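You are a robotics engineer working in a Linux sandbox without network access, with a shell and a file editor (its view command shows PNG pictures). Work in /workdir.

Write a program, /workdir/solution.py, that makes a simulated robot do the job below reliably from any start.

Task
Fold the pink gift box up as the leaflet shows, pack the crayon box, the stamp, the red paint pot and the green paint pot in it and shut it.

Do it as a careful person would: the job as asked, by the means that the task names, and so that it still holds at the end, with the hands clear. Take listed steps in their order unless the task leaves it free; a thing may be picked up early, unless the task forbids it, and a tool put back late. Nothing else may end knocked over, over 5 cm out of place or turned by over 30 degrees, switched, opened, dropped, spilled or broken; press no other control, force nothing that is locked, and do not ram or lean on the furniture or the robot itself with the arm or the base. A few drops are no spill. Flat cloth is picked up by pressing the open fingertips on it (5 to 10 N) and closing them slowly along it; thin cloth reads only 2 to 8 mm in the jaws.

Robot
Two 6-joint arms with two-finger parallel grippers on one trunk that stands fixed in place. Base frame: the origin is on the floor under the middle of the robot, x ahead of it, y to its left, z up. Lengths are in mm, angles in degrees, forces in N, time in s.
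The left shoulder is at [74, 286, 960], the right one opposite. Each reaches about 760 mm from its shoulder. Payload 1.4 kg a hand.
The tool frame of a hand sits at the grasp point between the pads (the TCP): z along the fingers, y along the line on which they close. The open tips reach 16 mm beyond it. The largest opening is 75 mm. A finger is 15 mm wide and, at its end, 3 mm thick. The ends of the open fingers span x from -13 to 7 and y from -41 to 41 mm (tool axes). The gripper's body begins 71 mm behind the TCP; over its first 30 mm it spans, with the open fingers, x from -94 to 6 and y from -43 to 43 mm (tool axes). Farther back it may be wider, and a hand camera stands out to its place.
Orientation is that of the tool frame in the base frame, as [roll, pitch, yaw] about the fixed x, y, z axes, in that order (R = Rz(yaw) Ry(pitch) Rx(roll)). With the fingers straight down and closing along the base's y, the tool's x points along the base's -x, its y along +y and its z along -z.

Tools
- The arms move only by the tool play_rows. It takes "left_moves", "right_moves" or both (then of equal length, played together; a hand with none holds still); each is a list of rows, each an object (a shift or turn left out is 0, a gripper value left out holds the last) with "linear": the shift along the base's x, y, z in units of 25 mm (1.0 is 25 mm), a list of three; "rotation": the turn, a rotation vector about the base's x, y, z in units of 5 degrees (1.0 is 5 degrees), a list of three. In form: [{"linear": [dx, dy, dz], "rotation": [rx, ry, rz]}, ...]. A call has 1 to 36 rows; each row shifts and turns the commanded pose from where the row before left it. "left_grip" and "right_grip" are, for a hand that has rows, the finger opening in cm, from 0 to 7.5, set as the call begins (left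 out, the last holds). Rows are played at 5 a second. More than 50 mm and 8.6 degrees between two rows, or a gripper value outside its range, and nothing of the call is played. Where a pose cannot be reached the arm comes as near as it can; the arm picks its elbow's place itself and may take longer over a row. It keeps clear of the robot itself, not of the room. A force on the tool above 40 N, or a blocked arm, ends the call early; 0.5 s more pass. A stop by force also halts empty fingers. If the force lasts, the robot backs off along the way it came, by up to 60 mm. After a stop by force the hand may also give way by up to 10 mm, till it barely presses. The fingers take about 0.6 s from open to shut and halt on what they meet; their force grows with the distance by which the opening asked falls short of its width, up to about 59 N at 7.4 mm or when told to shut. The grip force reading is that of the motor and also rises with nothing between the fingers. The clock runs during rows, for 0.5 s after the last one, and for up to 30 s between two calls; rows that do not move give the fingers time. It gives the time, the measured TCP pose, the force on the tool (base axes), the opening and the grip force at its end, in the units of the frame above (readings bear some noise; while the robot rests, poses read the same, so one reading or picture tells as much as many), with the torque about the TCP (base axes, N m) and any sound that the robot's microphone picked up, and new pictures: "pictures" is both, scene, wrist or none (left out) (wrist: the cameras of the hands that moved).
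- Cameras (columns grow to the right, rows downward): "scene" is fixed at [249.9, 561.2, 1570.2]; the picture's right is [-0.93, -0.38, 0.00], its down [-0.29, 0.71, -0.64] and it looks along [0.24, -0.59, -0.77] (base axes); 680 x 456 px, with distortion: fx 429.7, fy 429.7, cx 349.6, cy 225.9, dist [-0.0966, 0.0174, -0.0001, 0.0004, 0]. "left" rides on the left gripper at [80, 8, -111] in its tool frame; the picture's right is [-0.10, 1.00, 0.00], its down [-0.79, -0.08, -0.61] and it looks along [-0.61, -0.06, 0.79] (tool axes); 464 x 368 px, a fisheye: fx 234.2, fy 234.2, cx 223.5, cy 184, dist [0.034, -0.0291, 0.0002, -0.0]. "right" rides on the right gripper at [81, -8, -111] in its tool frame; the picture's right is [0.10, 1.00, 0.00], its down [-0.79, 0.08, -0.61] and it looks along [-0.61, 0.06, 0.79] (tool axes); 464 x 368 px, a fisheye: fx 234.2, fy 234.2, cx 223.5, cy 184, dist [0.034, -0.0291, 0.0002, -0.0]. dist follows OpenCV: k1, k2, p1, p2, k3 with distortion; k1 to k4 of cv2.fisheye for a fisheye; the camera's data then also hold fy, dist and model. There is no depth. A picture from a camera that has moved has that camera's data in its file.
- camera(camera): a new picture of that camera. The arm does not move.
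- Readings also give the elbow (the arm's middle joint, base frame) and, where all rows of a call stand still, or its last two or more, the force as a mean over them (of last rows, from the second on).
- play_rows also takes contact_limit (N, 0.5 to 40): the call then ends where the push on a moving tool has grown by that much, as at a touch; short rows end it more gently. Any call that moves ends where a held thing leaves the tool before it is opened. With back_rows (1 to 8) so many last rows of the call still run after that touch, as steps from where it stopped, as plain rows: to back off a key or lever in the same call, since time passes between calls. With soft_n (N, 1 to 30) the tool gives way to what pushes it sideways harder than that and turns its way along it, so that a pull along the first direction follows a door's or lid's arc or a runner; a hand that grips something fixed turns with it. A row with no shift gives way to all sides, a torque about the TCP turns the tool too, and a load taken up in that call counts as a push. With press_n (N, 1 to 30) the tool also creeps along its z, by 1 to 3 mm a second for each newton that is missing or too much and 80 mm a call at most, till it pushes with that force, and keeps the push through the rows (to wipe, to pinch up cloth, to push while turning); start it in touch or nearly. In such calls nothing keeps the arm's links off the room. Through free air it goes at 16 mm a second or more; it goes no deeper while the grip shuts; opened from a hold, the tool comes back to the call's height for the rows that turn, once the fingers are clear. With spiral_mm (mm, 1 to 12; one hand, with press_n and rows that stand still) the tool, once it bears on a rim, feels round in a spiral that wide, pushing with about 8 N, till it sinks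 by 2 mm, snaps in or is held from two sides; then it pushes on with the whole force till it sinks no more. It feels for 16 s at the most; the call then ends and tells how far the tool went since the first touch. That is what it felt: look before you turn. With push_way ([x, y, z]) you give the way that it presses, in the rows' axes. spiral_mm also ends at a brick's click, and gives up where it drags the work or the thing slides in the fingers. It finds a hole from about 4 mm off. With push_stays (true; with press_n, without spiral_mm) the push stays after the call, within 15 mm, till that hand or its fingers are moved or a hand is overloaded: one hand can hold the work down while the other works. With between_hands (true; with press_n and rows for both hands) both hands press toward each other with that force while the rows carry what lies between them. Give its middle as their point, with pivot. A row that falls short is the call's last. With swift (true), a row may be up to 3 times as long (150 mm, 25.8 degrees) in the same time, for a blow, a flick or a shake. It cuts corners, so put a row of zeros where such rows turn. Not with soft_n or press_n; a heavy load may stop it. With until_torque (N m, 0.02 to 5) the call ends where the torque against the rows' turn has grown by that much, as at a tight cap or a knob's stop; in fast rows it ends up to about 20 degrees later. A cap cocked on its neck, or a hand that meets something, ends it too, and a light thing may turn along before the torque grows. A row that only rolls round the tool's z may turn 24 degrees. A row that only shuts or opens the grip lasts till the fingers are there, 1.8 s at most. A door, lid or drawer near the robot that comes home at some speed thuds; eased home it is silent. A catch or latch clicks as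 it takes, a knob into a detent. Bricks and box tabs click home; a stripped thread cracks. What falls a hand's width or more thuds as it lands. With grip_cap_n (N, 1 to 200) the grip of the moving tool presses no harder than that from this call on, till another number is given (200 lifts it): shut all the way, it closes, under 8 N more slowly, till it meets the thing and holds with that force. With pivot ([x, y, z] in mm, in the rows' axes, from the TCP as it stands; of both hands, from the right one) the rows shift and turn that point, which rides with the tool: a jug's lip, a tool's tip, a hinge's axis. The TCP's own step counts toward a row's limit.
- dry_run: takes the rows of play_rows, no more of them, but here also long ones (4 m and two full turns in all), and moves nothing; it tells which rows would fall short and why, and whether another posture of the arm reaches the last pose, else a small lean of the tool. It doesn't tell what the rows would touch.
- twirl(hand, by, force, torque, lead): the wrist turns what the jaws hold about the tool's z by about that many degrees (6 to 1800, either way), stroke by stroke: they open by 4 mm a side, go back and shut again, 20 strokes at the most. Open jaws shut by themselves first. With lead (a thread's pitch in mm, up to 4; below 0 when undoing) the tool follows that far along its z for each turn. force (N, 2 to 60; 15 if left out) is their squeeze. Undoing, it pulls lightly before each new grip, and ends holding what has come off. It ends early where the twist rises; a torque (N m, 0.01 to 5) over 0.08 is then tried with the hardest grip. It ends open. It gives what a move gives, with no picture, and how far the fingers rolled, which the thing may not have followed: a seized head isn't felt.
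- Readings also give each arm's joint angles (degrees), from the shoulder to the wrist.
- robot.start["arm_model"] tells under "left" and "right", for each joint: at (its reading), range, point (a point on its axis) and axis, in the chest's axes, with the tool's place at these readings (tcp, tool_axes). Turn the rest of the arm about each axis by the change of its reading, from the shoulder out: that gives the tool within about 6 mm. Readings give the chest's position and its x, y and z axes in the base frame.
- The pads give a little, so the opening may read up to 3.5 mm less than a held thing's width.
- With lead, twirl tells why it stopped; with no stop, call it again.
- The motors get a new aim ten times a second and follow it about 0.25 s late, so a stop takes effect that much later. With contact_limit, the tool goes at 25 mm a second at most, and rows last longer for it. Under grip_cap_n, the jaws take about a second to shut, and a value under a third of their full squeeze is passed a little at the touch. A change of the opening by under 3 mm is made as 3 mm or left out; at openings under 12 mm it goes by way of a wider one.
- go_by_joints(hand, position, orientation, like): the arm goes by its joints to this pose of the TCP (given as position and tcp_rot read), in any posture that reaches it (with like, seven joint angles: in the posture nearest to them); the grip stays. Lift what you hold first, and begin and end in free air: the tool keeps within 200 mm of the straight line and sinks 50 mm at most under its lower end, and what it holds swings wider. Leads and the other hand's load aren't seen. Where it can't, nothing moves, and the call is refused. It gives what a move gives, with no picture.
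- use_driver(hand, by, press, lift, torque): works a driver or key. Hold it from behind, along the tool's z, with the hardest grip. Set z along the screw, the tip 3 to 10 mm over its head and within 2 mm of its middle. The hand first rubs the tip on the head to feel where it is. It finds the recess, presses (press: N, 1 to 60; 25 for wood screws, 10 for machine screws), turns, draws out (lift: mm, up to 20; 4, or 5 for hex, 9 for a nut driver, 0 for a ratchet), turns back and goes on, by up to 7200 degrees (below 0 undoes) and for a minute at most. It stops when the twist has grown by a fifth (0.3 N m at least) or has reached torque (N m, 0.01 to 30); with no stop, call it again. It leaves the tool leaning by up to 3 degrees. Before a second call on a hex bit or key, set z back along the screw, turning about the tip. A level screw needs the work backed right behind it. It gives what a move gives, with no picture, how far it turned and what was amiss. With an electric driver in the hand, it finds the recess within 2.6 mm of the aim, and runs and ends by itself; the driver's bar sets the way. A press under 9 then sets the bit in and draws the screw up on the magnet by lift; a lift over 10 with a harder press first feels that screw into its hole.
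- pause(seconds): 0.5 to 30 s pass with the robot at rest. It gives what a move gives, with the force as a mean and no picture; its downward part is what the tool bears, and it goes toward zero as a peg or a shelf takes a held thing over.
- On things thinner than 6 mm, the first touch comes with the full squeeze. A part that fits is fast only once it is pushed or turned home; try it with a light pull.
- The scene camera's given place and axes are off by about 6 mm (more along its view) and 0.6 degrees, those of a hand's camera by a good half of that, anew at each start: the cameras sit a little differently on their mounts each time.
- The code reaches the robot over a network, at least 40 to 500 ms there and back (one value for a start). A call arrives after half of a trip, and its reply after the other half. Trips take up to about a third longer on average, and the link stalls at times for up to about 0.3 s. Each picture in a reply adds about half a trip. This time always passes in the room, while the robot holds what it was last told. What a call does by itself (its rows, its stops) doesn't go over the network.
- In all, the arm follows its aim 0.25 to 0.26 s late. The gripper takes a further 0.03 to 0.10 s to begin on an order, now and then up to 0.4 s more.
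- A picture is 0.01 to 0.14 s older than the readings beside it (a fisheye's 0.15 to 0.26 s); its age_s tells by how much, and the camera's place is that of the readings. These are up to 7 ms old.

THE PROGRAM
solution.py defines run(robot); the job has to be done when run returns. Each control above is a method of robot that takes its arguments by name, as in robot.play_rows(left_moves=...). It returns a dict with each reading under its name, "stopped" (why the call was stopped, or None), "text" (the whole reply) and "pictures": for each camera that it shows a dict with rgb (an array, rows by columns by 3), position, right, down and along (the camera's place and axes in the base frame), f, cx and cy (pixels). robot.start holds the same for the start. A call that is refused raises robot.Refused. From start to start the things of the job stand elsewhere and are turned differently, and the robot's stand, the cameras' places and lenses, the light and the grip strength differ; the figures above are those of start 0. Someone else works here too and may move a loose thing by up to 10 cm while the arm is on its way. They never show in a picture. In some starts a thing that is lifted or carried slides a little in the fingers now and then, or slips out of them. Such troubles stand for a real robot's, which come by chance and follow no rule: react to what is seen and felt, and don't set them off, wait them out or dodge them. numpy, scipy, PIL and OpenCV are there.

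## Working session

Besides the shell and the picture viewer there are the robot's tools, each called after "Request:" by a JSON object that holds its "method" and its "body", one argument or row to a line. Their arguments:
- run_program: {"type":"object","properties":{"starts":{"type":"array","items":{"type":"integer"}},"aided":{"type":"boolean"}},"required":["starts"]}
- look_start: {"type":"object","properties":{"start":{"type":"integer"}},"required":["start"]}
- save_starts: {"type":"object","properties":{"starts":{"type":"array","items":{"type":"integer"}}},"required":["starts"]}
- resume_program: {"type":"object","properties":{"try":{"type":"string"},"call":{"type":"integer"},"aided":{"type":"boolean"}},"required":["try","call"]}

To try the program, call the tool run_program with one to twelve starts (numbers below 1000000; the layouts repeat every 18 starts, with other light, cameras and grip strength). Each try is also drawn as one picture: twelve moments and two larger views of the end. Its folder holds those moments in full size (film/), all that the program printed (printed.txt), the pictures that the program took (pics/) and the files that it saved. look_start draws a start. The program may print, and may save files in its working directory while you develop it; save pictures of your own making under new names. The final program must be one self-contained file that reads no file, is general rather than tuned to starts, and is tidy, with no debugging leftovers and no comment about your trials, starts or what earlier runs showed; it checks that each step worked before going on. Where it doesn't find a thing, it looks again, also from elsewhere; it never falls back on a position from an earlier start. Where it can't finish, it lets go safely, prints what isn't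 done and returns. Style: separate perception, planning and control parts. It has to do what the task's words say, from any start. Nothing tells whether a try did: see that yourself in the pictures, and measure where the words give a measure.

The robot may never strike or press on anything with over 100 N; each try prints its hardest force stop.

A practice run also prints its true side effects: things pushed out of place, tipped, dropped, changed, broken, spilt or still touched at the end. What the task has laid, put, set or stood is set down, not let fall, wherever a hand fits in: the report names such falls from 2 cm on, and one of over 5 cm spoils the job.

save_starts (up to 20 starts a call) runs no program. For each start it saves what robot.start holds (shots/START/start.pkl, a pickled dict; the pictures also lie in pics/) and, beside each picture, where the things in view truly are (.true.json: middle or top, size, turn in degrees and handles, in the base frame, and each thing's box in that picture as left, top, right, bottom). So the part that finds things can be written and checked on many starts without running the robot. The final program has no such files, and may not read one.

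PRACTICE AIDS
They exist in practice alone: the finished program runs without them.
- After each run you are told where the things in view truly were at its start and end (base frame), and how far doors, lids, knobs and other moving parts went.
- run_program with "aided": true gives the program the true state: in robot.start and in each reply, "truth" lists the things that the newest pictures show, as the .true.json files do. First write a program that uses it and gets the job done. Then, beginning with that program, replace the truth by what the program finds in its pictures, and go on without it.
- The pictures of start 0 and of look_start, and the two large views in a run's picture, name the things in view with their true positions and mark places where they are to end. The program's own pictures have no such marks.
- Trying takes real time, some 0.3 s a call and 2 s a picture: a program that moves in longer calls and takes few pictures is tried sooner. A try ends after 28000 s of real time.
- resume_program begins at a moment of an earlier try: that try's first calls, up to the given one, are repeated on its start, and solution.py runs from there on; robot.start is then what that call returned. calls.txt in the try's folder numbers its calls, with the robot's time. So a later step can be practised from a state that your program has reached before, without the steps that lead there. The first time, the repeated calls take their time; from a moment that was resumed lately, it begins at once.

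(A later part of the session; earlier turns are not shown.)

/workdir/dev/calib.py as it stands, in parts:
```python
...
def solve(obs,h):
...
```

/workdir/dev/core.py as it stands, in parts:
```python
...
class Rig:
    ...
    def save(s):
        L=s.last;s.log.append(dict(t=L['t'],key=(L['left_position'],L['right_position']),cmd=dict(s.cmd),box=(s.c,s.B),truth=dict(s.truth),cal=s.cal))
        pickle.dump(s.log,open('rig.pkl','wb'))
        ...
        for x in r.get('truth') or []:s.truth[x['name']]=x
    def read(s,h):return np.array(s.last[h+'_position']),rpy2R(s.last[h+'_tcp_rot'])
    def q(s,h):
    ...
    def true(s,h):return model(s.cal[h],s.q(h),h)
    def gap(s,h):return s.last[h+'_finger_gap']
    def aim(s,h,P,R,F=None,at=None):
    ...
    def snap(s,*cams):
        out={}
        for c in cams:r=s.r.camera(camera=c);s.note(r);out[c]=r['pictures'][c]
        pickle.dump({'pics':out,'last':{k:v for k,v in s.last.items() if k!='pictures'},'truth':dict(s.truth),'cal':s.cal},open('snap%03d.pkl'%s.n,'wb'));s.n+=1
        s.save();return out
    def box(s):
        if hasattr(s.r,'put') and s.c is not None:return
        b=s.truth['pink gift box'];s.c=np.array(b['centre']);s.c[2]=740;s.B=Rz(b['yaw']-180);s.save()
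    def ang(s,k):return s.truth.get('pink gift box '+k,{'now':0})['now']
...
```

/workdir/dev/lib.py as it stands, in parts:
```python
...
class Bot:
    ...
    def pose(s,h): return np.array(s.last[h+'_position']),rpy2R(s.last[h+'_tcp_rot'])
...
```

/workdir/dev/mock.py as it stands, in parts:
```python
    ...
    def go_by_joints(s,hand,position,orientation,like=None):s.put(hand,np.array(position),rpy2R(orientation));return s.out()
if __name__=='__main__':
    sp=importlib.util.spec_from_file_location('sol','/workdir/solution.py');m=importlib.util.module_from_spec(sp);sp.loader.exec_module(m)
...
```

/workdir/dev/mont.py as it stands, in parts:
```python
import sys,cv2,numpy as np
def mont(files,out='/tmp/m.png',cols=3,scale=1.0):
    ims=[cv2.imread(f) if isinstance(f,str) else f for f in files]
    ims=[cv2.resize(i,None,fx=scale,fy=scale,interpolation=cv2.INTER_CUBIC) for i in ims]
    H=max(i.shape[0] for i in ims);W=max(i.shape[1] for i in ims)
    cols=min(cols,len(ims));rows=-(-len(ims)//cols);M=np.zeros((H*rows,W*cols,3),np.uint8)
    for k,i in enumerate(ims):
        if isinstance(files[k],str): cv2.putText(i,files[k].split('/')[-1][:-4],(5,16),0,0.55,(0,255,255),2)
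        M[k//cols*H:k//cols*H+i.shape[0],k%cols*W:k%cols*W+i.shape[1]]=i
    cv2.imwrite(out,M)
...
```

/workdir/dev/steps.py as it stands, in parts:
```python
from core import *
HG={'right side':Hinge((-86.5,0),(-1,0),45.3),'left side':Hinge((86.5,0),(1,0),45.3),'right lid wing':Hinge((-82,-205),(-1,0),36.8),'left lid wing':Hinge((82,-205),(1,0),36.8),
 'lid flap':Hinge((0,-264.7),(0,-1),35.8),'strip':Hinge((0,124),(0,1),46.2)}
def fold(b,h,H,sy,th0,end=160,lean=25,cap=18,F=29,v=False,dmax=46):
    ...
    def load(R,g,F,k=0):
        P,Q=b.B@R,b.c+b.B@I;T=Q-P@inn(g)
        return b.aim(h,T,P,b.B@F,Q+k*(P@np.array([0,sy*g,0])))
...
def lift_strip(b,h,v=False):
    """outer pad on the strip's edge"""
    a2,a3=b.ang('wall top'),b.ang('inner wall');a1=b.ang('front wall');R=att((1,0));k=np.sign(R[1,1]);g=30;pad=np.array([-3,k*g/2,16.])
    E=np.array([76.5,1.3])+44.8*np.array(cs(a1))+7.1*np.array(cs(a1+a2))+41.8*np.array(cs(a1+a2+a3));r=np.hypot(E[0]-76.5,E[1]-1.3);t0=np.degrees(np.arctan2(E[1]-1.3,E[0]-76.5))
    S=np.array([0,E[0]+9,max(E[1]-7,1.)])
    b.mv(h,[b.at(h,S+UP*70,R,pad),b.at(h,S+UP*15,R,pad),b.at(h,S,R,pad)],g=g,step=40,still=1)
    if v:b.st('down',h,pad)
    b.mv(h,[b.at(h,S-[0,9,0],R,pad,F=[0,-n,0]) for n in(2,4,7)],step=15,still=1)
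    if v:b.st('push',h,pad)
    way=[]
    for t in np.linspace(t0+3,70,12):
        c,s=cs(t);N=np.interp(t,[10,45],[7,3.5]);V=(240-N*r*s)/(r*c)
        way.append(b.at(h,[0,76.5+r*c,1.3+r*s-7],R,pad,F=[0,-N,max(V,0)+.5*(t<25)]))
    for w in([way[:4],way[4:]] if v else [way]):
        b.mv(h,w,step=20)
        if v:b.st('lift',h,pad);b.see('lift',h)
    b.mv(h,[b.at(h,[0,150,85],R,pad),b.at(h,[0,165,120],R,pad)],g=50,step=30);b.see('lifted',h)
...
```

```bash
mkdir -p /workdir/src; cd /workdir/src; cat > 0_head.py <<'E'
"""Folds the pink gift box, packs the four goods into it and shuts it.

Lengths are in mm, angles in degrees, forces in N. A pose is (position, rotation matrix).
The box frame has its origin on the table under the middle of the box's floor, Y toward the
roll-over front wall and Z up. A panel's angle is 0 when flat and 90 when in its final place.
"""
import cv2
import numpy as np
from scipy.optimize import least_squares

TABLE = 740.0
CARD = 2.6
UP = np.array([0.0, 0.0, 1.0])
HANDS = ('left', 'right')


class Trouble(Exception):
    """A step of the job could not be done."""


# ======================================================================================
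# Geometry: rotations, the arms and the blank
# ======================================================================================

def vec(*values):
    return np.array(values, float)


def unit(v):
    return v / (np.linalg.norm(v, axis=-1, keepdims=True) + 1e-12)


def cos_sin(angle):
    return vec(np.cos(np.radians(angle)), np.sin(np.radians(angle)))


def wrap(angle, period=360):
    return (angle + period / 2) % period - period / 2


def turn(rotation_vector):
    return cv2.Rodrigues(np.radians(np.array(rotation_vector, float)))[0]


def turn_of(rotation):
    """The rotation vector of a rotation matrix."""
    skew = (rotation - rotation.T)[[2, 0, 1], [1, 2, 0]] / 2
    sine, cosine = np.linalg.norm(skew), (np.trace(rotation) - 1) / 2
    if cosine < -0.99:
        return np.degrees(cv2.Rodrigues(rotation)[0].ravel())
    return unit(skew) * np.degrees(np.arctan2(sine, cosine))


def rot_x(angle):
    return turn([angle, 0, 0])


def rot_y(angle):
    return turn([0, angle, 0])


def rot_z(angle):
    return turn([0, 0, angle])


JOINT_LOW = vec(-148, -88, 2, -88, 2, -118)
JOINT_HIGH = vec(173, 118, 175, 88, 178, 118)
JOINT_STIFFNESS = vec(80, 80, 80, 10, 10, 10)       # N m / rad
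WRIST_TO_TCP = vec(44, 0, 166.3)


def mirror(hand):
    return 1 if hand == 'left' else -1


def shoulder(hand):
    return vec(60, 300 * mirror(hand), 960)


def arm_chain(q, hand):
    """A point on each joint's axis, the axes, and the tool's pose."""
    side = mirror(hand)
    frame = rot_z(-side * q[0])
    points = [shoulder(hand), shoulder(hand) + frame @ vec(20, 0, 0)]
    axes = [-side * UP] + [frame[:, 1]] * 3
    for angle, link in zip(q[1:4], (vec(0, 0, 264), vec(-60, 0, 245), vec(0, 0, 74))):
        frame = frame @ rot_y(angle)
        points.append(points[-1] + frame @ link)
    axes.append(-side * frame[:, 0])
    frame = frame @ rot_x(-side * (q[4] - 90)) @ rot_z(-side * q[5])
    axes.append(-side * frame[:, 2])
    points.append(points[-1])
    return np.array(points), np.array(axes), (points[-1] + frame @ WRIST_TO_TCP, frame)


def forward(q, hand):
    return arm_chain(q, hand)[2]


def inverse(pose, hand):
    """Joint angles, elbow up. A pose beyond reach gives those of the stretched arm."""
    side = mirror(hand)
    wrist = pose[0] - pose[1] @ WRIST_TO_TCP - shoulder(hand)
    heading = np.degrees(np.arctan2(wrist[1], wrist[0]))
    frame, wrist = rot_z(-heading) @ pose[1], rot_z(-heading) @ wrist
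    swing = -np.degrees(np.arcsin(np.clip(frame[1, 2], -1, 1)))
    pitch = np.degrees(np.arctan2(frame[0, 2], frame[2, 2])) % 360
    rest = (rot_y(pitch) @ rot_x(swing)).T @ frame
    roll = np.degrees(np.arctan2(rest[1, 0], rest[0, 0]))
    x, _, z = wrist - rot_y(pitch) @ vec(0, 0, 74) - vec(20, 0, 0)
    upper, lower = 264, np.hypot(245, 60)
    bend = np.arccos(np.clip((x * x + z * z - upper ** 2 - lower ** 2) / (2 * upper * lower), -1, 1))
    lift = np.degrees(np.arctan2(x, z) - np.arctan2(lower * np.sin(bend), upper + lower * np.cos(bend)))
    elbow = np.degrees(bend) + 13.76
    return vec(-side * heading, lift, elbow, pitch - lift - elbow, 90 - side * swing, -side * roll)


def joint_margin(pose, hand):
    """Degrees left to the nearest joint limit or to a stretched elbow."""
    q = inverse(pose, hand)
    return min((q - JOINT_LOW).min(), (JOINT_HIGH - q).min(), q[2] - 24)


def lever_arms(q, hand, point):
    """How the point moves (m) for each radian of each joint."""
    points, axes, _ = arm_chain(q, hand)
    return np.cross(axes, point - points) / 1000


def gravity_torques(q, hand):
    points, axes, (_, frame) = arm_chain(q, hand)
    centres = [(points[1] + points[2]) / 2, (points[2] + points[3]) / 2, (points[3] + points[4]) / 2,
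               points[4] + frame @ vec(0, 0, 15), points[4] + frame @ vec(12, 0, 75)]
    torques = np.zeros(6)
    for link, (mass, centre) in enumerate(zip((1.5, 1.0, 0.45, 0.4, 0.7), centres), 2):
        torques[:link] -= 9.81e-3 * mass * np.cross(axes, centre - points)[:link, 2]
    return torques


# Hinges: parent, a point on the crease and the direction away from the parent, all in the flat blank.
# Names ending in - and + lie toward -X and +X.
HINGES = {
    'front': (None, (0, 76.5), (0, 1)),
    'top': ('front', (0, 121.3), (0, 1)),
    'inner': ('top', (0, 128.4), (0, 1)),
    'back': (None, (0, -76.6), (0, -1)),
    'lid': ('back', (0, -121.6), (0, -1)),
    'flap': ('lid', (0, -264.7), (0, -1)),
    'side-': (None, (-86.5, 0), (-1, 0)),
    'side+': (None, (86.5, 0), (1, 0)),
    'front ear-': ('side-', (-109, 73.3), (0, 1)),
    'front ear+': ('side+', (109, 73.3), (0, 1)),
    'back ear-': ('side-', (-109, -73.3), (0, -1)),
    'back ear+': ('side+', (109, -73.3), (0, -1)),
    'wing-': ('lid', (-82, -205), (-1, 0)),
    'wing+': ('lid', (82, -205), (1, 0)),
}
PANELS = list(HINGES)


def blank_pieces():
    """Convex pieces of the blank: panel, corners, and for each edge c (cut), f (fold) or - (unused)."""
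    def across(wide, y0, narrow, y1):
        return [(wide, y0), (narrow, y1), (-narrow, y1), (-wide, y0)]

    pieces = [(None, across(86.5, -76.6, 86.5, 76.5), 'ffff'),
              ('front', across(88, 76.5, 88, 121.3), 'cfc-'),
              ('top', across(86, 121.3, 84, 128.4), '----'),
              ('inner', across(83.7, 128.4, 81.5, 170.2), 'cccf'),
              ('back', across(87, -76.6, 87, -121.6), 'cfc-'),
              ('lid', across(82, -121.6, 82, -264.7), 'fff-'),
              ('flap', across(77, -264.7, 65, -300.5), 'ccc-')]
    halves = [('inner', [(30, 170.2), (32, 173.2), (63, 173.2), (65, 170.2)], '-c--'),
              ('side', [(86.5, -73.3), (131.8, -73.3), (131.8, 73.3), (86.5, 73.3)], 'fcf-'),
              ('front ear', [(89.5, 73.3), (129.5, 73.3), (129.5, 112), (119.5, 130.4), (89.5, 130.4)], '-cccc'),
              ('back ear', [(89.5, -73.3), (129.5, -73.3), (129.5, -106.5), (119.5, -125.3), (89.5, -125.3)],
               '-cccc'),
              ('wing', [(82, -128), (95, -132.5), (104, -141.5), (118.8, -167), (118.8, -243), (82, -256)],
               'ccccc-')]
    for name, corners, kinds in halves:
        for sign, mark in ((-1, '-'), (1, '+')):
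            pieces.append((name if name in HINGES else name + mark, [(sign * x, y) for x, y in corners], kinds))
    return pieces


def panel_frames(angles):
    """For the floor and then each panel, the rotation and shift from the flat blank into the box frame."""
    frames = {None: (np.eye(3), UP * CARD / 2)}
    for (name, (parent, point, out)), angle in zip(HINGES.items(), angles):
        point, fold = vec(*point, 0), turn(angle * vec(out[1], -out[0], 0))
        rotation, shift = frames[parent]
        frames[name] = (rotation @ fold, shift + rotation @ (point - fold @ point))
    return np.array([f[0] for f in frames.values()]), np.array([f[1] for f in frames.values()])


class Blank:
    """Points along the blank's edges, and the pieces that can hide them."""

    def __init__(self):
        index = {name: i for i, name in enumerate([None] + PANELS)}
        pieces = blank_pieces()
        self.piece_frame = np.array([index[piece[0]] for piece in pieces])
        self.borders = np.zeros((len(pieces), 6, 3))
        samples = []
        for i, (name, corners, kinds) in enumerate(pieces):
            corners = np.array(corners, float)
            for k, (a, b) in enumerate(zip(corners, np.roll(corners, -1, 0))):
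                length, along = np.linalg.norm(b - a), unit(b - a)
                out = vec(along[1], -along[0])
                out *= np.sign(out @ (a - corners.mean(0)))
                self.borders[i, k] = [*out, out @ a]
                if kinds[k] != '-' and length > 10:
                    for s in np.linspace(4, length - 4, max(1, int(length / 6))):
                        samples.append([index[name], *(a + s * along), *out, kinds[k] == 'c', 0])
        samples += [[0, sign * x, 69, 0, 1, 1, 1] for sign in (-1, 1) for x in range(33, 64, 5)]
        samples = np.array(samples)
        self.frame = samples[:, 0].astype(int)
        self.point = np.pad(samples[:, 1:3], ((0, 0), (0, 1)))
        self.out = np.pad(samples[:, 3:5], ((0, 0), (0, 1)))
        self.cut, self.slot = samples[:, 5] > 0, samples[:, 6] > 0
        carried = np.zeros((len(index), len(PANELS)), bool)
        for j, name in enumerate(PANELS):
            carried[j + 1] = carried[index[HINGES[name][0]]]
            carried[j + 1, j] = True
        self.rides_on = carried[self.frame]

    def first_hit(self, rotations, shifts, eye, targets):
        """Where the ray from the eye to each target first meets the card, as a share of its length."""
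        rotations, shifts = rotations[self.piece_frame], shifts[self.piece_frame]
        start = np.einsum('pij,pi->pj', rotations, eye - shifts)
        ray = (targets - eye) @ rotations
        share = -start[:, None, 2] / (ray[..., 2] + 1e-9)
        hit = start[:, None, :2] + share[..., None] * ray[..., :2]
        outside = hit @ self.borders[..., :2].transpose(0, 2, 1) - self.borders[:, None, :, 2]
        return np.where((outside.max(-1) <= 0.3) & (share > 0), share, np.inf).min(0)


BLANK = Blank()
E
cat > 1_see.py <<'E'


# ======================================================================================
# Perception
# ======================================================================================

FINGERTIP = vec(7, 2, 16)       # the corner of a finger that its camera sees; y is counted from the pad


def camera_mount(hand):
    side = mirror(hand)
    u, _, v = np.linalg.svd(np.array([[-0.098 * side, -0.787, -0.609], [0.995, -0.078 * side, -0.06 * side],
                                      [0, -0.612, 0.791]]))
    return vec(80, 8 * side, -111), u @ v


def sample(image, pixels, outside=np.nan):
    """The image's values at these pixels."""
    flat = pixels.reshape(-1, 2).astype(np.float32)
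    padded = np.pad(flat, ((0, -len(flat) % 512 or 512), (0, 0))).reshape(-1, 512, 2)
    values = cv2.remap(image, padded, None, cv2.INTER_LINEAR, borderMode=cv2.BORDER_CONSTANT,
                       borderValue=(outside,) * 3)
    return values.reshape(-1, *image.shape[2:])[:len(flat)].reshape(*pixels.shape[:-1], *image.shape[2:])


def disc(size):
    return cv2.getStructuringElement(cv2.MORPH_ELLIPSE, (size, size))


class View:
    """One picture, with its lens, its place and the colour measures that are read from it."""

    def __init__(self, picture):
        self.fisheye = picture['model'] == 'fisheye'
        self.k = np.array(picture['dist'], float)
        self.focal, self.centre = vec(picture['f'], picture['fy']), vec(picture['cx'], picture['cy'])
        u, _, v = np.linalg.svd(np.column_stack([picture['right'], picture['down'], picture['along']]))
        self.eye, self.axes = np.array(picture['position'], float), u @ v
        self.rgb = cv2.GaussianBlur(np.asarray(picture['rgb'], np.float32), (0, 0), 0.7)
        self.value = self.rgb.max(-1)
        magenta = self.rgb[..., 0] + self.rgb[..., 2] - 2 * self.rgb[..., 1]
        dark = (self.value < 0.42 * np.percentile(self.value, 90)) & (abs(magenta) < 0.24 * self.value + 5)
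        dark = dark.astype(np.uint8)
        robot = cv2.dilate(cv2.morphologyEx(dark, cv2.MORPH_OPEN, disc(9)), disc(17)) & dark
        self.hidden = cv2.dilate(robot, disc(5)) > 0
        self.magenta = np.where(self.hidden, np.nan, magenta).astype(np.float32)
        pink = np.clip((magenta / (self.value + 60) - 0.04) / 0.08, 0, 1)
        self.pink = cv2.GaussianBlur(np.where(self.hidden, 0, 2 * pink - 1).astype(np.float32), (0, 0), 2)

    def lens(self, points):
        """Pixels of points given in the camera's axes."""
        k = self.k
        if self.fisheye:
            radius = np.hypot(points[..., 0], points[..., 1]) + 1e-9
            angle = np.arctan2(radius, points[..., 2])
            bent = np.where(angle > 1.3, 9, angle * np.polyval([*k[::-1], 1], angle * angle))
            return points[..., :2] * (bent / radius)[..., None] * self.focal + self.centre
        flat = points[..., :2] / np.maximum(points[..., 2:], 1e-3)
        square = np.minimum((flat * flat).sum(-1, keepdims=True), 2.0)
        return flat * np.polyval([k[4], k[1], k[0], 1], square) * self.focal + self.centre

    def project(self, points):
        return self.lens((points - self.eye) @ self.axes)


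def fingertip_error(view, hand, gap):
    """How far the fingertips lie from where the camera's given mount puts them, or None if unclear."""
    place, axes = camera_mount(hand)
    tips = np.array([FINGERTIP * [1, side, 1] + [0, side * gap / 2, 0] for side in (-1, 1)])
    found = []
    for x0, y0 in view.lens((tips - place) @ axes).round().astype(int) - [30, 22]:
        patch = cv2.resize(view.value[y0:y0 + 56, x0:x0 + 60], None, fx=4, fy=4, interpolation=cv2.INTER_CUBIC)
        finger, ground = np.percentile(patch[-30:], 12), np.median(patch[:60])
        labels = cv2.connectedComponents((patch < (finger + ground) / 2).astype(np.uint8))[1]
        if ground - finger < 60 or not labels[-1].any():
            return None
        rows, columns = np.nonzero(labels == np.bincount(labels[-1][labels[-1] > 0]).argmax())
        top = rows.min()
        if top < 4 or np.ptp(columns[rows < top + 24]) > 50:
            return None
        found.append([x0 + (columns[rows < top + 10].mean() + 0.5) / 4 - 0.5, y0 + (top + 0.5) / 4 - 0.5])
    fit = least_squares(lambda shift: (view.lens((tips + shift - place) @ axes) - found).ravel(), np.zeros(3))
    return fit.x if abs(fit.fun).max() < 1 and np.linalg.norm(fit.x) < 16 else None


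# Spread of an arm's errors: joint zeros, tool pose, give under torque, backlash, pose of the arm's foot.
ARM_SPREAD = np.array([[1, 1, 1, 3, 3, 3], [4, 4, 4, 0.5, 0.5, 0.5], [0.01, 0.1, 0.2, 0.5, 0.5, 0.5],
                       [0.01, 0.01, 0.01, 0.2, 0.3, 0.3], [8, 8, 8, 0.6, 0.6, 0.6]])


def erring_pose(errors, q, hand, torques):
    """The true pose of the frame that carries the camera, given the arm's errors."""
    zeros, tool, give, backlash, foot = errors.reshape(5, 6) * ARM_SPREAD
    position, rotation = forward(q + zeros + give * torques + backlash * np.tanh(torques / 0.05), hand)
    base, tilt = shoulder(hand) - 60 * UP, turn(foot[3:])
    return base + tilt @ (position + rotation @ tool[:3] - base) + foot[:3], tilt @ rotation @ turn(tool[3:])


class Outline:
    """The edges of the box that a view should show: steps from pink to not pink, and cut edges on pink."""

    def __init__(self, view, box, angles, chosen):
        rotations, shifts = panel_frames(angles)
        self.origin = vec(box[0], box[1], TABLE)
        self.rotations, self.shifts = rot_z(box[2]) @ rotations, shifts @ rot_z(box[2]).T + self.origin
        frames = self.rotations[BLANK.frame[chosen]]
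        point = np.einsum('nij,nj->ni', frames, BLANK.point[chosen]) + self.shifts[BLANK.frame[chosen]]
        out, face, slot = np.einsum('nij,nj->ni', frames, BLANK.out[chosen]), frames[..., 2], BLANK.slot[chosen]
        distance = np.linalg.norm(view.eye - point, axis=1)
        toward, along = (view.eye - point) / distance[:, None], np.cross(face, out)
        across = unit(np.cross(along, toward))
        width = np.where(slot, 5 * abs((out * across).sum(1)), CARD * abs((face * across).sum(1)))
        beside = across * (width / 2 + 2.5 * distance / view.focal[0])[:, None]
        hits = BLANK.first_hit(self.rotations, self.shifts, view.eye,
                               np.vstack([point, point - beside, point + beside])).reshape(3, -1)
        before, behind = np.isfinite(hits[1]), np.isfinite(hits[2])
        cut_shows = BLANK.cut[chosen] & ((toward * out).sum(1) > 0.15) | slot
        step = (before != behind) & (abs((along * toward).sum(1)) < 0.93)
        line = before & behind & cut_shows & (width * view.focal[0] / distance > 1.3)
        keep = (step | line) & (hits[0] > 1 - 4 / distance)
        across *= np.where(before, 1, -1)[:, None]
        point += across * (width * np.where(line, 0, np.where(cut_shows, -0.17, 0.5)))[:, None]
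        self.point, self.across, self.line = point[keep], across[keep], line[keep]
        self.rides_on = BLANK.rides_on[chosen][keep]
        self.pixel = view.project(self.point)
        tangent = unit(view.project(self.point + along[keep]) - self.pixel)
        self.normal = tangent[:, ::-1] * [1, -1]
        self.scale = ((view.project(self.point + self.across) - self.pixel) * self.normal).sum(1)
        self.normal *= np.sign(self.scale)[:, None]
        self.scale = abs(self.scale)
        self.width = width[keep] * self.scale

    def measure(self, view, span):
        """Per point: how far off (pixels) the best edge within span lies, if there is one, and if it is in sight."""
        span = np.broadcast_to(span, len(self.point))
        offsets = np.arange(-np.ceil(span.max(initial=1)), np.ceil(span.max(initial=1)) + 0.1, 0.5)
        centre = self.pixel[:, None] + self.normal[:, None] * offsets[:, None]
        reach = (self.normal * np.where(self.line, self.width / 2 + 2.2, 2)[:, None])[:, None]
        near, middle, far = (sample(view.magenta, centre + k * reach) for k in (-1, 0, 1))
        rim, line = np.minimum(near, far), self.line[:, None]
        response = np.where(line, (near + far) / 2 - middle, near - far)
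        clear = np.where(line, (rim > 15) & (rim - middle > 0.2 * (rim + 20)),
                         (near > 12) & (near - far > 0.45 * (abs(near) + abs(far) + 20)))
        away = abs(offsets) / span[:, None]
        merit = np.where(clear & (away <= 1), response * (1 - 0.4 * away ** 2), 0)
        best = merit.argmax(1)
        peak = np.where(clear & (abs(offsets - offsets[best][:, None]) < 2.1), response, 0)
        weight = np.maximum(peak - 0.7 * peak.max(1, keepdims=True), 0)
        return (weight @ offsets / (weight.sum(1) + 1e-9), merit.max(1) > 0,
                np.isfinite(response[:, len(offsets) // 2]))

    def slopes(self, view):
        """How each point's pixel moves with the camera's pose, and with the box's pose and its angles."""
        def about(origin):
            return np.radians(np.cross(self.point - origin, self.across))

        columns = [self.across[:, 0], self.across[:, 1], about(self.origin)[:, 2]]
        for j, (_, point, out) in enumerate(HINGES.values()):
            rotation = self.rotations[j + 1]
            swing = about(rotation @ vec(*point, 0) + self.shifts[j + 1]) @ rotation @ vec(out[1], -out[0], 0)
            columns.append(swing * self.rides_on[:, j])
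        scale = self.scale[:, None]
        return -np.hstack([self.across, about(view.eye)]) * scale, np.column_stack(columns) * scale


def search_box(view, box, angles, reach, swing, fine=False):
    """The box's place within reach and swing that best parts pink from not pink, and how well it does."""
    outline = Outline(view, box, angles, slice(None, None, 2))
    point, across = outline.point[~outline.line] - outline.origin, outline.across[~outline.line]
    step = 4 if fine else 10
    grid = np.arange(-np.ceil(reach / step), np.ceil(reach / step) + 1) * step
    shifts = np.stack(np.meshgrid(grid, grid, [0]), -1).reshape(-1, 1, 3)
    best = (-np.inf, box)
    for yaw in np.arange(-np.ceil(swing * 3 / step), np.ceil(swing * 3 / step) + 1) * step / 3:
        inside, outside = (
            sample(view.pink, view.project((point + k * step * across) @ rot_z(yaw).T + outline.origin + shifts), 0)
            for k in (-1, 1))
        score = (np.minimum(inside, -outside) + 0.5 * (inside - outside)).sum(1) / (2 * len(point))
        score -= 0.02 * ((shifts[:, 0] ** 2).sum(1) / reach ** 2 + (yaw / swing) ** 2)
        if score.max() > best[0]:
            best = (score.max(), box + [*shifts[score.argmax(), 0, :2], yaw])
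    return best if fine else search_box(view, best[1], angles, 10, 3, True)


class Estimate:
    """A Kalman filter over both arms' errors, the box's place (x, y, yaw) and its panels' angles."""

    ARM = {'left': slice(0, 30), 'right': slice(30, 60)}
    BOX, ANGLES, SHAPE, SLOP = slice(60, 63), slice(63, 77), slice(60, 77), slice(77, 83)

    def __init__(self):
        self.mean = np.zeros(83)
        self.cov = np.diag(np.r_[np.ones(60), 400, 400, 16, np.full(14, 0.1), np.ones(6)])
        self.tip_errors = {hand: [] for hand in HANDS}
        self.unsure = {}

    @property
    def box(self):
        return self.mean[self.BOX].copy()

    def box_frame(self):
        return vec(*self.box[:2], TABLE), rot_z(self.box[2])

    def angle(self, name):
        return self.mean[self.ANGLES][PANELS.index(name)]

    def tool_pose(self, q, hand):
        position, rotation = erring_pose(self.mean[self.ARM[hand]], q, hand, gravity_torques(q, hand))
        return position + rotation @ np.median(self.tip_errors[hand] or [np.zeros(3)], 0), rotation

    def _reset(self, index, value, spread):
        self.mean[index], self.cov[index, :], self.cov[:, index] = value, 0, 0
        self.cov[index, index] = spread ** 2

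    def box_moved(self, spread, to=None):
        """The box may have shifted by about this much, from where it was or from where it was taken to."""
        if to is not None:
            self.mean[self.BOX] = to
        self.cov[self.BOX, self.BOX] += np.diag([spread, spread, spread / 3]) ** 2

    def panel_moved(self, name, guess, low=None, high=None, spread=4):
        """The panel should now stand at about guess; with low and high, the next views search that range."""
        self._reset(63 + PANELS.index(name), guess, spread)
        if low is not None:
            self.unsure[name] = (low, high)

    def _place_camera(self, view, state, q, hand, torques):
        """Puts the view where this state has it, and tells how its pose changes with the arm's errors."""
        place, axes = camera_mount(hand)

        def camera(errors):
            position, rotation = erring_pose(errors, q, hand, torques)
            return position + rotation @ place, rotation @ axes

        errors = state[self.ARM[hand]]
        eye, frame = camera(errors)
        view.eye, view.axes = eye + state[self.SLOP][:3], turn(state[self.SLOP][3:]) @ frame
        nudged = [camera(errors + 0.01 * nudge) for nudge in np.eye(30)]
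        return np.array([[*(e - eye), *turn_of(f @ frame.T)] for e, f in nudged]).T / 0.01

    def _fit(self, view, state, arm, chosen, spans):
        """Moves the state until the chosen edges fit the view. Gives it with its covariance."""
        prior = np.linalg.inv(self.cov)
        for span in spans:
            camera_slopes = self._place_camera(view, state, *arm)
            outline = Outline(view, state[self.BOX], state[self.ANGLES], chosen)
            error, found, _ = outline.measure(view, span)
            by_camera, by_shape = outline.slopes(view)
            slopes = np.zeros((len(error), len(state)))
            slopes[:, self.ARM[arm[1]]], slopes[:, self.SLOP] = by_camera @ camera_slopes, by_camera
            slopes[:, self.SHAPE] = by_shape
            step = np.zeros(len(state))
            for loose in (span, span / 2.5, span / 5):
                misfit = (error - slopes @ step) / max(loose, 0.8)
                weight = found / (1 + misfit ** 2) ** 2 / (1 + outline.scale ** 2 + (span / 4) ** 2)
                information = prior + slopes.T @ (slopes * weight[:, None])
                step = np.linalg.solve(information, slopes.T @ (weight * error) - prior @ (state - self.mean))
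            state = state + step
        self._place_camera(view, state, *arm)
        return state, np.linalg.inv(information)

    @staticmethod
    def _support(view, box, angles, chosen, span):
        """How many of the chosen edge points are found, and how many are in sight."""
        error, found, in_sight = Outline(view, box, angles, chosen).measure(view, span)
        return (found * in_sight * (1 - 0.5 * (error / span) ** 2)).sum(), in_sight.sum()

    def _scan(self, view, state, name):
        """The panel's best supported angle, or None where the view doesn't show it."""
        j = PANELS.index(name)
        angles, guess, best = state[self.ANGLES].copy(), self.angle(name), (3.0, None)
        for angles[j] in np.arange(self.unsure[name][0], self.unsure[name][1] + 1, 2.0):
            found, in_sight = self._support(view, state[self.BOX], angles, BLANK.rides_on[:, j], 3.0)
            score = found - 0.3 * in_sight - abs(angles[j] - guess) / 30
            if score > best[0]:
                best = (score, angles[j])
        return best[1]

    def absorb(self, view, hand, q, gap):
        """Takes in a hand camera's view. False, with nothing changed, if the box is not where it should be."""
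        tip_error = fingertip_error(view, hand, gap) if gap > 45 else None
        if tip_error is not None:
            self.tip_errors[hand].append(tip_error)
        for i, spread in enumerate((0.6, 0.6, 0.6, 0.12, 0.12, 0.12)):
            self._reset(77 + i, 0, spread)
        arm, state = (q, hand, gravity_torques(q, hand)), self.mean.copy()
        camera_slopes = self._place_camera(view, state, *arm)
        own = self.cov[self.ARM[hand], self.ARM[hand]]
        doubt = np.sqrt(np.diag(camera_slopes @ own @ camera_slopes.T)[3:].sum() * 25
                        + np.diag(self.cov)[self.BOX] @ [0.5, 0.5, 4])
        spans = (10, 6, 4, 3)
        if doubt > 6:
            state[self.BOX] = search_box(view, self.box, state[self.ANGLES], 3 * doubt, min(doubt, 30))[1]
            spans = (22, 16, 12) + spans
        steady = ~BLANK.rides_on[:, [PANELS.index(name) for name in self.unsure]].any(1)
        state, _ = self._fit(view, state, arm, steady, spans)
        found, in_sight = self._support(view, state[self.BOX], state[self.ANGLES], steady, 2.5)
        self.quality = (found, in_sight, doubt)
        if found < max(14, 0.45 * in_sight):
            return False
        for name in [name for name in PANELS if name in self.unsure]:
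            angle = self._scan(view, state, name)
            if angle is not None:
                state[63 + PANELS.index(name)] = angle
                self.panel_moved(name, angle)
                del self.unsure[name]
        steady = ~BLANK.rides_on[:, [PANELS.index(name) for name in self.unsure]].any(1)
        self.mean, self.cov = self._fit(view, state, arm, steady, (4, 3, 3))
        drift = np.r_[np.zeros(63), np.full(14, 0.1), np.zeros(6)]
        drift[self.ARM[hand]][:6] = (0.04 / ARM_SPREAD[0]) ** 2
        self.cov += np.diag(drift)
        return True
E
cd /workdir; cat > dev/tsee.py <<'E'
import sys,pickle,glob,time
exec(open('/workdir/src/0_head.py').read()+open('/workdir/src/1_see.py').read())
np.set_printoptions(precision=1,suppress=True,linewidth=170)
TN={'front':'front wall','top':'wall top','inner':'inner wall','back':'back wall','lid':'lid','flap':'lid flap'}
for m,w in(('-','right'),('+','left')):TN.update({'side'+m:w+' side','front ear'+m:w+' front ear','back ear'+m:w+' back ear','wing'+m:w+' lid wing'})
def qof(L,h):
    r=L[h+'_tcp_rot'];return inverse((np.array(L[h+'_position']),rot_z(r[2])@rot_y(r[1])@rot_x(r[0])),h)
def draw(view,E,txt=''):
    im=cv2.resize(view.rgb.astype(np.uint8),None,fx=1.5,fy=1.5,interpolation=cv2.INTER_CUBIC)
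    o=Outline(view,E.box,E.mean[E.ANGLES],slice(None));e,f,s=o.measure(view,2.5)
    for u,l,f,s in zip(o.pixel,o.line,f,s):
        if abs(u).max()<900:cv2.circle(im,tuple(((u+.5)*1.5-.5).round().astype(int).tolist()),1,((0,0,255) if l else (0,255,0)) if f else (255,0,0) if s else (255,255,0),-1)
    cv2.putText(im,txt,(4,16),0,.55,(255,255,0),2);return im
def sheet(ims,c=3):
    ims=ims+[ims[0]*0]*(-len(ims)%c);cv2.imwrite('/tmp/m.png',np.vstack([np.hstack(ims[i:i+c]) for i in range(0,len(ims),c)])[...,::-1])
if __name__=='__main__':
    E=Estimate();s=pickle.load(open('shots/11/start.pkl','rb'));v=View(s['pictures']['scene'])
    t=time.time();sc,box=search_box(v,vec(430,210,0),np.zeros(14),160,45);print(sc,box,time.time()-t);E.box_moved(0,box)
    for h in HANDS:
        v=View(s['pictures'][h]);print(h,E.absorb(v,h,qof(s,h),75),np.array(E.quality),E.box)
    old=vec(401,124,1);oa={n:0 for n in PANELS};ims={}
    fs=[f for r in(35,36,37) for f in sorted(glob.glob('runs/%03d_*/snap*.pkl'%r))]+sorted(glob.glob('runs/038_*/snap*.pkl'))[:4]+sorted(glob.glob('runs/039_*/snap*.pkl'))
    for f in fs:
        d=pickle.load(open(f,'rb'));T=d['truth'];b=T['pink gift box'];tb=vec(*b['centre'][:2],b['yaw']-180);db=tb-old;db[2]=wrap(db[2]);old=tb
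        if abs(db).max()>10:E.box_moved(8,E.box+db+[5,-5,2])
        else:E.box_moved(3)
        for n in PANELS:
            a=T.get('pink gift box '+TN[n],{'now':0})['now']
            if abs(a-oa[n])>6:E.panel_moved(n,a+8,-4,178)
            elif abs(a-oa[n])>1:E.panel_moved(n,E.angle(n))
            oa[n]=a
        for h in HANDS:
            if h not in d['pics']:continue
            t=time.time();v=View(d['pics'][h]);ok=E.absorb(v,h,qof(d['last'],h),d['last'][h+'_finger_gap']);e=E.box-tb;e[2]=wrap(e[2])
            k=f[6:8]+'.'+f[-6:-4];ims[k]=draw(v,E,k)
            print(k,h[0],int(ok),np.array(E.quality),e,' '.join('%s %.0f/%.0f'%(n,E.angle(n),oa[n]) for n in PANELS if abs(E.angle(n)-oa[n])>2.5),list(E.unsure) or '','%.1fs'%(time.time()-t))
    print({h:(len(e),np.median(e,0),np.std(e,0)) for h,e in E.tip_errors.items()})
    pickle.dump(E.__dict__,open('dev/est11.pkl','wb'))
    if sys.argv[1:]:sheet([ims[k] for k in sys.argv[1:]])
E
timeout 280 python3 dev/tsee.py 35.03 36.07 37.13 39.02 39.04 39.07
```

```text
0.34696734 [420. 124.   2.] 0.6722581386566162
left True [217.  221.   36.1] [397.8 120.9   2.4]
right True [215.9 223.   31. ] [400.4 122.5   2.9]
35.00 l 1 [217.1 221.   12.5] [-0.7 -1.4  2. ]   0.1s
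35.01 l 1 [111.8 115.   16.6] [0.8 1.9 1.7]   0.1s
35.02 l 1 [137.6 140.   12. ] [-0.8 -2.   2. ]   0.1s
35.03 l 1 [77.1 90.  11.8] [-2.6 -2.2  0.8]   0.2s
35.04 l 1 [77.1 90.  10.8] [-2.6 -2.1  0.8]   0.2s
35.05 l 1 [71.2 85.  10.8] [-3.5 -2.2  0.9]   0.2s
35.06 l 1 [74.  91.  11.3] [-3.3  0.7  1.2] side- 134/126 ['side-'] 0.2s
35.07 l 1 [76.3 83.  10.6] [-5.3  0.7  1.2]   0.2s
35.08 l 1 [78.3 90.  10.4] [-9.4  0.6  1.3]   0.2s
36.00 l 1 [ 95.1 107.   10.3] [-9.6  0.3  1.3]   0.1s
36.01 l 1 [79.4 85.  10.5] [-5.3  0.8  0.9] front ear- -10/-18 back ear- -10/-18 ['front ear-', 'back ear-'] 0.4s
36.02 l 1 [76.2 86.  10.2] [-8.6  0.6  0.9] front ear- 5/-3 back ear- 5/-3 ['front ear-', 'back ear-'] 0.3s
36.03 l 1 [113.2 123.   13.7] [-9.6  1.2  1.6] back ear- 5/-3 ['back ear-'] 0.3s
36.04 l 1 [62.7 70.  10.2] [-9.6  0.4  0.8] front ear- -4/0 back ear- 5/-3 ['back ear-'] 0.3s
36.05 l 1 [62.6 71.  10.2] [-9.9 -0.5  0.5] front ear- -4/0 back ear- 5/-3 ['back ear-'] 0.3s
36.06 l 1 [42.2 44.  10.4] [-8.9 -0.8  0.6] front ear- -4/0 back ear- 5/-3 ['back ear-'] 0.3s
36.07 l 1 [64.4 74.  10.3] [-9.6 -1.4  0.3] front ear- -4/0 back ear- 5/-3 ['back ear-'] 0.3s
36.08 l 1 [123.7 128.   13.6] [-8.8 -2.6  1.3] back ear- 1/-3  0.2s
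37.00 l 1 [129.4 135.   10.2] [-9.2 -2.6  1.3] back ear- 1/-3  0.1s
37.01 l 1 [65.2 67.   9.5] [-8.9 -0.5  1.1] side+ 2/17 front ear- -4/0 back ear- 1/-3 wing- 8/0 ['wing-'] 0.3s
37.02 l 1 [73.2 75.   9.4] [-9.5 -0.3  0.9] front ear- -4/0 back ear- 1/-3 wing- 8/0 ['wing-'] 0.3s
37.03 l 1 [68.2 70.   9.4] [-9.1 -0.1  0.7] front ear- -4/0 back ear- 1/-3 wing- 8/0 ['wing-'] 0.3s
37.04 l 1 [65.1 71.   9.5] [-9.6 -0.5  0.5] side+ 124/137 back ear- 1/-3 back ear+ -0/-4 wing- 8/0 ['wing-'] 0.3s
37.05 l 1 [76.1 77.   9.4] [-9.8 -0.8  0.2] back ear- 1/-3 wing- 8/0 ['wing-'] 0.3s
37.06 l 1 [35.3 38.   9.9] [-4.   2.   0.2] front ear- -5/0 back ear- 1/-3  0.3s
37.07 l 1 [59.5 62.   9.3] [-3.1  1.7  0.4] front ear- -5/0 back ear- 0/-3 wing- 85/83  0.2s
37.08 l 1 [53.7 56.   9.5] [-3.9  1.   0.4] front ear- -5/0 back ear- 0/-3 wing- 85/83 wing+ 122/169  0.2s
37.09 l 1 [69.1 72.   9.3] [-4.1  0.7  0.5] front ear- -5/0 back ear- 0/-3 wing- 85/83  0.2s
37.10 l 1 [ 99.2 105.    9.2] [-3.7 -0.6  0.5] front ear- -5/0 back ear- 0/-3 wing- 85/83  0.2s
37.11 l 1 [102. 108.   9.] [-4.5 -0.8  0.5] front ear- -5/0 back ear- 0/-3 wing- 85/83  0.2s
37.12 l 1 [72.2 74.   9.1] [-3.7 -4.7  0.6] flap 121/172 front ear- -5/0 back ear- -0/-3 wing- 85/82  0.2s
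37.13 l 1 [128.5 143.    9.1] [-4.2 -0.5  0.6] flap 90/94 front ear- -5/0 back ear- -0/-3 wing- 85/82  0.2s
38.00 l 1 [148.6 166.    9.7] [-4.5 -0.4  0.6] flap 90/94 front ear- -5/0 back ear- -0/-3 wing- 85/82  0.1s
38.01 l 1 [94.9 99.  12.7] [-4.6 -0.6  0.6] flap 8/0 front ear- -5/0 back ear- -1/-3 wing- 8/0 ['flap', 'wing-'] 0.3s
38.02 l 1 [87.1 90.   9. ] [-3.7 -0.6  0.7] flap 8/0 wing- 86/0 wing+ 8/0 ['flap', 'wing+'] 0.3s
38.03 l 1 [105.  107.    8.9] [-4.5 -1.2  0.5] flap 8/0 wing- 86/0 wing+ 8/0 ['flap', 'wing+'] 0.3s
39.00 l 1 [105.2 107.    8.8] [-4.3 -1.6  0.5] flap 8/0 wing- 86/0 wing+ 8/0 ['flap', 'wing+'] 0.3s
39.01 r 1 [44.8 49.  10.7] [-3.9  1.4  0. ] flap 8/0 side+ 88/80 front ear- -4/0 front ear+ 180/172 wing- 86/0 wing+ 8/0 ['flap', 'wing+', 'side+', 'front ear+'] 0.4s
39.02 r 1 [45.9 47.   9.2] [-3.8  0.   0.3] flap 8/0 front ear- -4/0 wing- 86/0 wing+ 8/0 ['flap', 'wing+'] 0.4s
39.03 r 1 [57.5 60.   9.2] [-3.7  0.5  0.4] flap 8/0 front ear- 161/153 wing- 86/0 wing+ 93/0 ['flap', 'front ear-'] 0.4s
39.04 r 1 [115.4 116.    8.7] [-1.9 -0.9  0.2] flap 8/0 wing- 86/0 wing+ 92/0 ['flap'] 0.3s
39.05 r 1 [96.2 99.   9.2] [0.1 0.  0.3] top 6/9 flap 8/0 wing- 86/0 wing+ 92/0 ['flap'] 0.2s
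39.06 r 1 [161.1 173.    8.7] [0.4 3.9 0.4] flap 28/0 wing- 87/0 wing+ 90/0  0.2s
39.07 r 1 [138.5 147.    8.6] [2.8 2.4 0.3] flap 28/0 wing- 87/0 wing+ 90/0  0.1s
39.08 r 1 [173.4 182.    8.7] [0.5 2.3 0.2] flap 32/0 wing- 87/0 wing+ 90/0  0.1s
39.09 r 1 [133.  144.    8.6] [1.1 4.  0.5] flap 33/0 wing- 87/0 wing+ 90/0  0.1s
39.10 r 1 [ 91.9 103.    8.5] [1.1 5.2 0.4] flap 33/0 wing- 87/0 wing+ 90/0  0.1s
39.11 r 1 [90.5 99.   8.5] [1.5 5.1 0.4] flap 33/0 wing- 87/0 wing+ 90/0  0.1s
39.12 r 1 [86.3 94.   8.5] [2.6 4.1 0.3] flap 33/0 wing- 87/0 wing+ 90/0  0.1s
39.13 r 1 [79.2 87.   8.5] [3.  3.2 0.2] flap 33/0 wing- 87/0 wing+ 90/0  0.1s
39.14 r 1 [147.1 159.    8.5] [2.3 2.5 0.2] flap 33/0 wing- 87/0 wing+ 89/0  0.1s
{'left': (22, array([ 2.7, -0.2, -4.6]), array([0.1, 0. , 0.3])), 'right': (1, array([-3.4,  0.7, -2.8]), array([0., 0., 0.]))}
```

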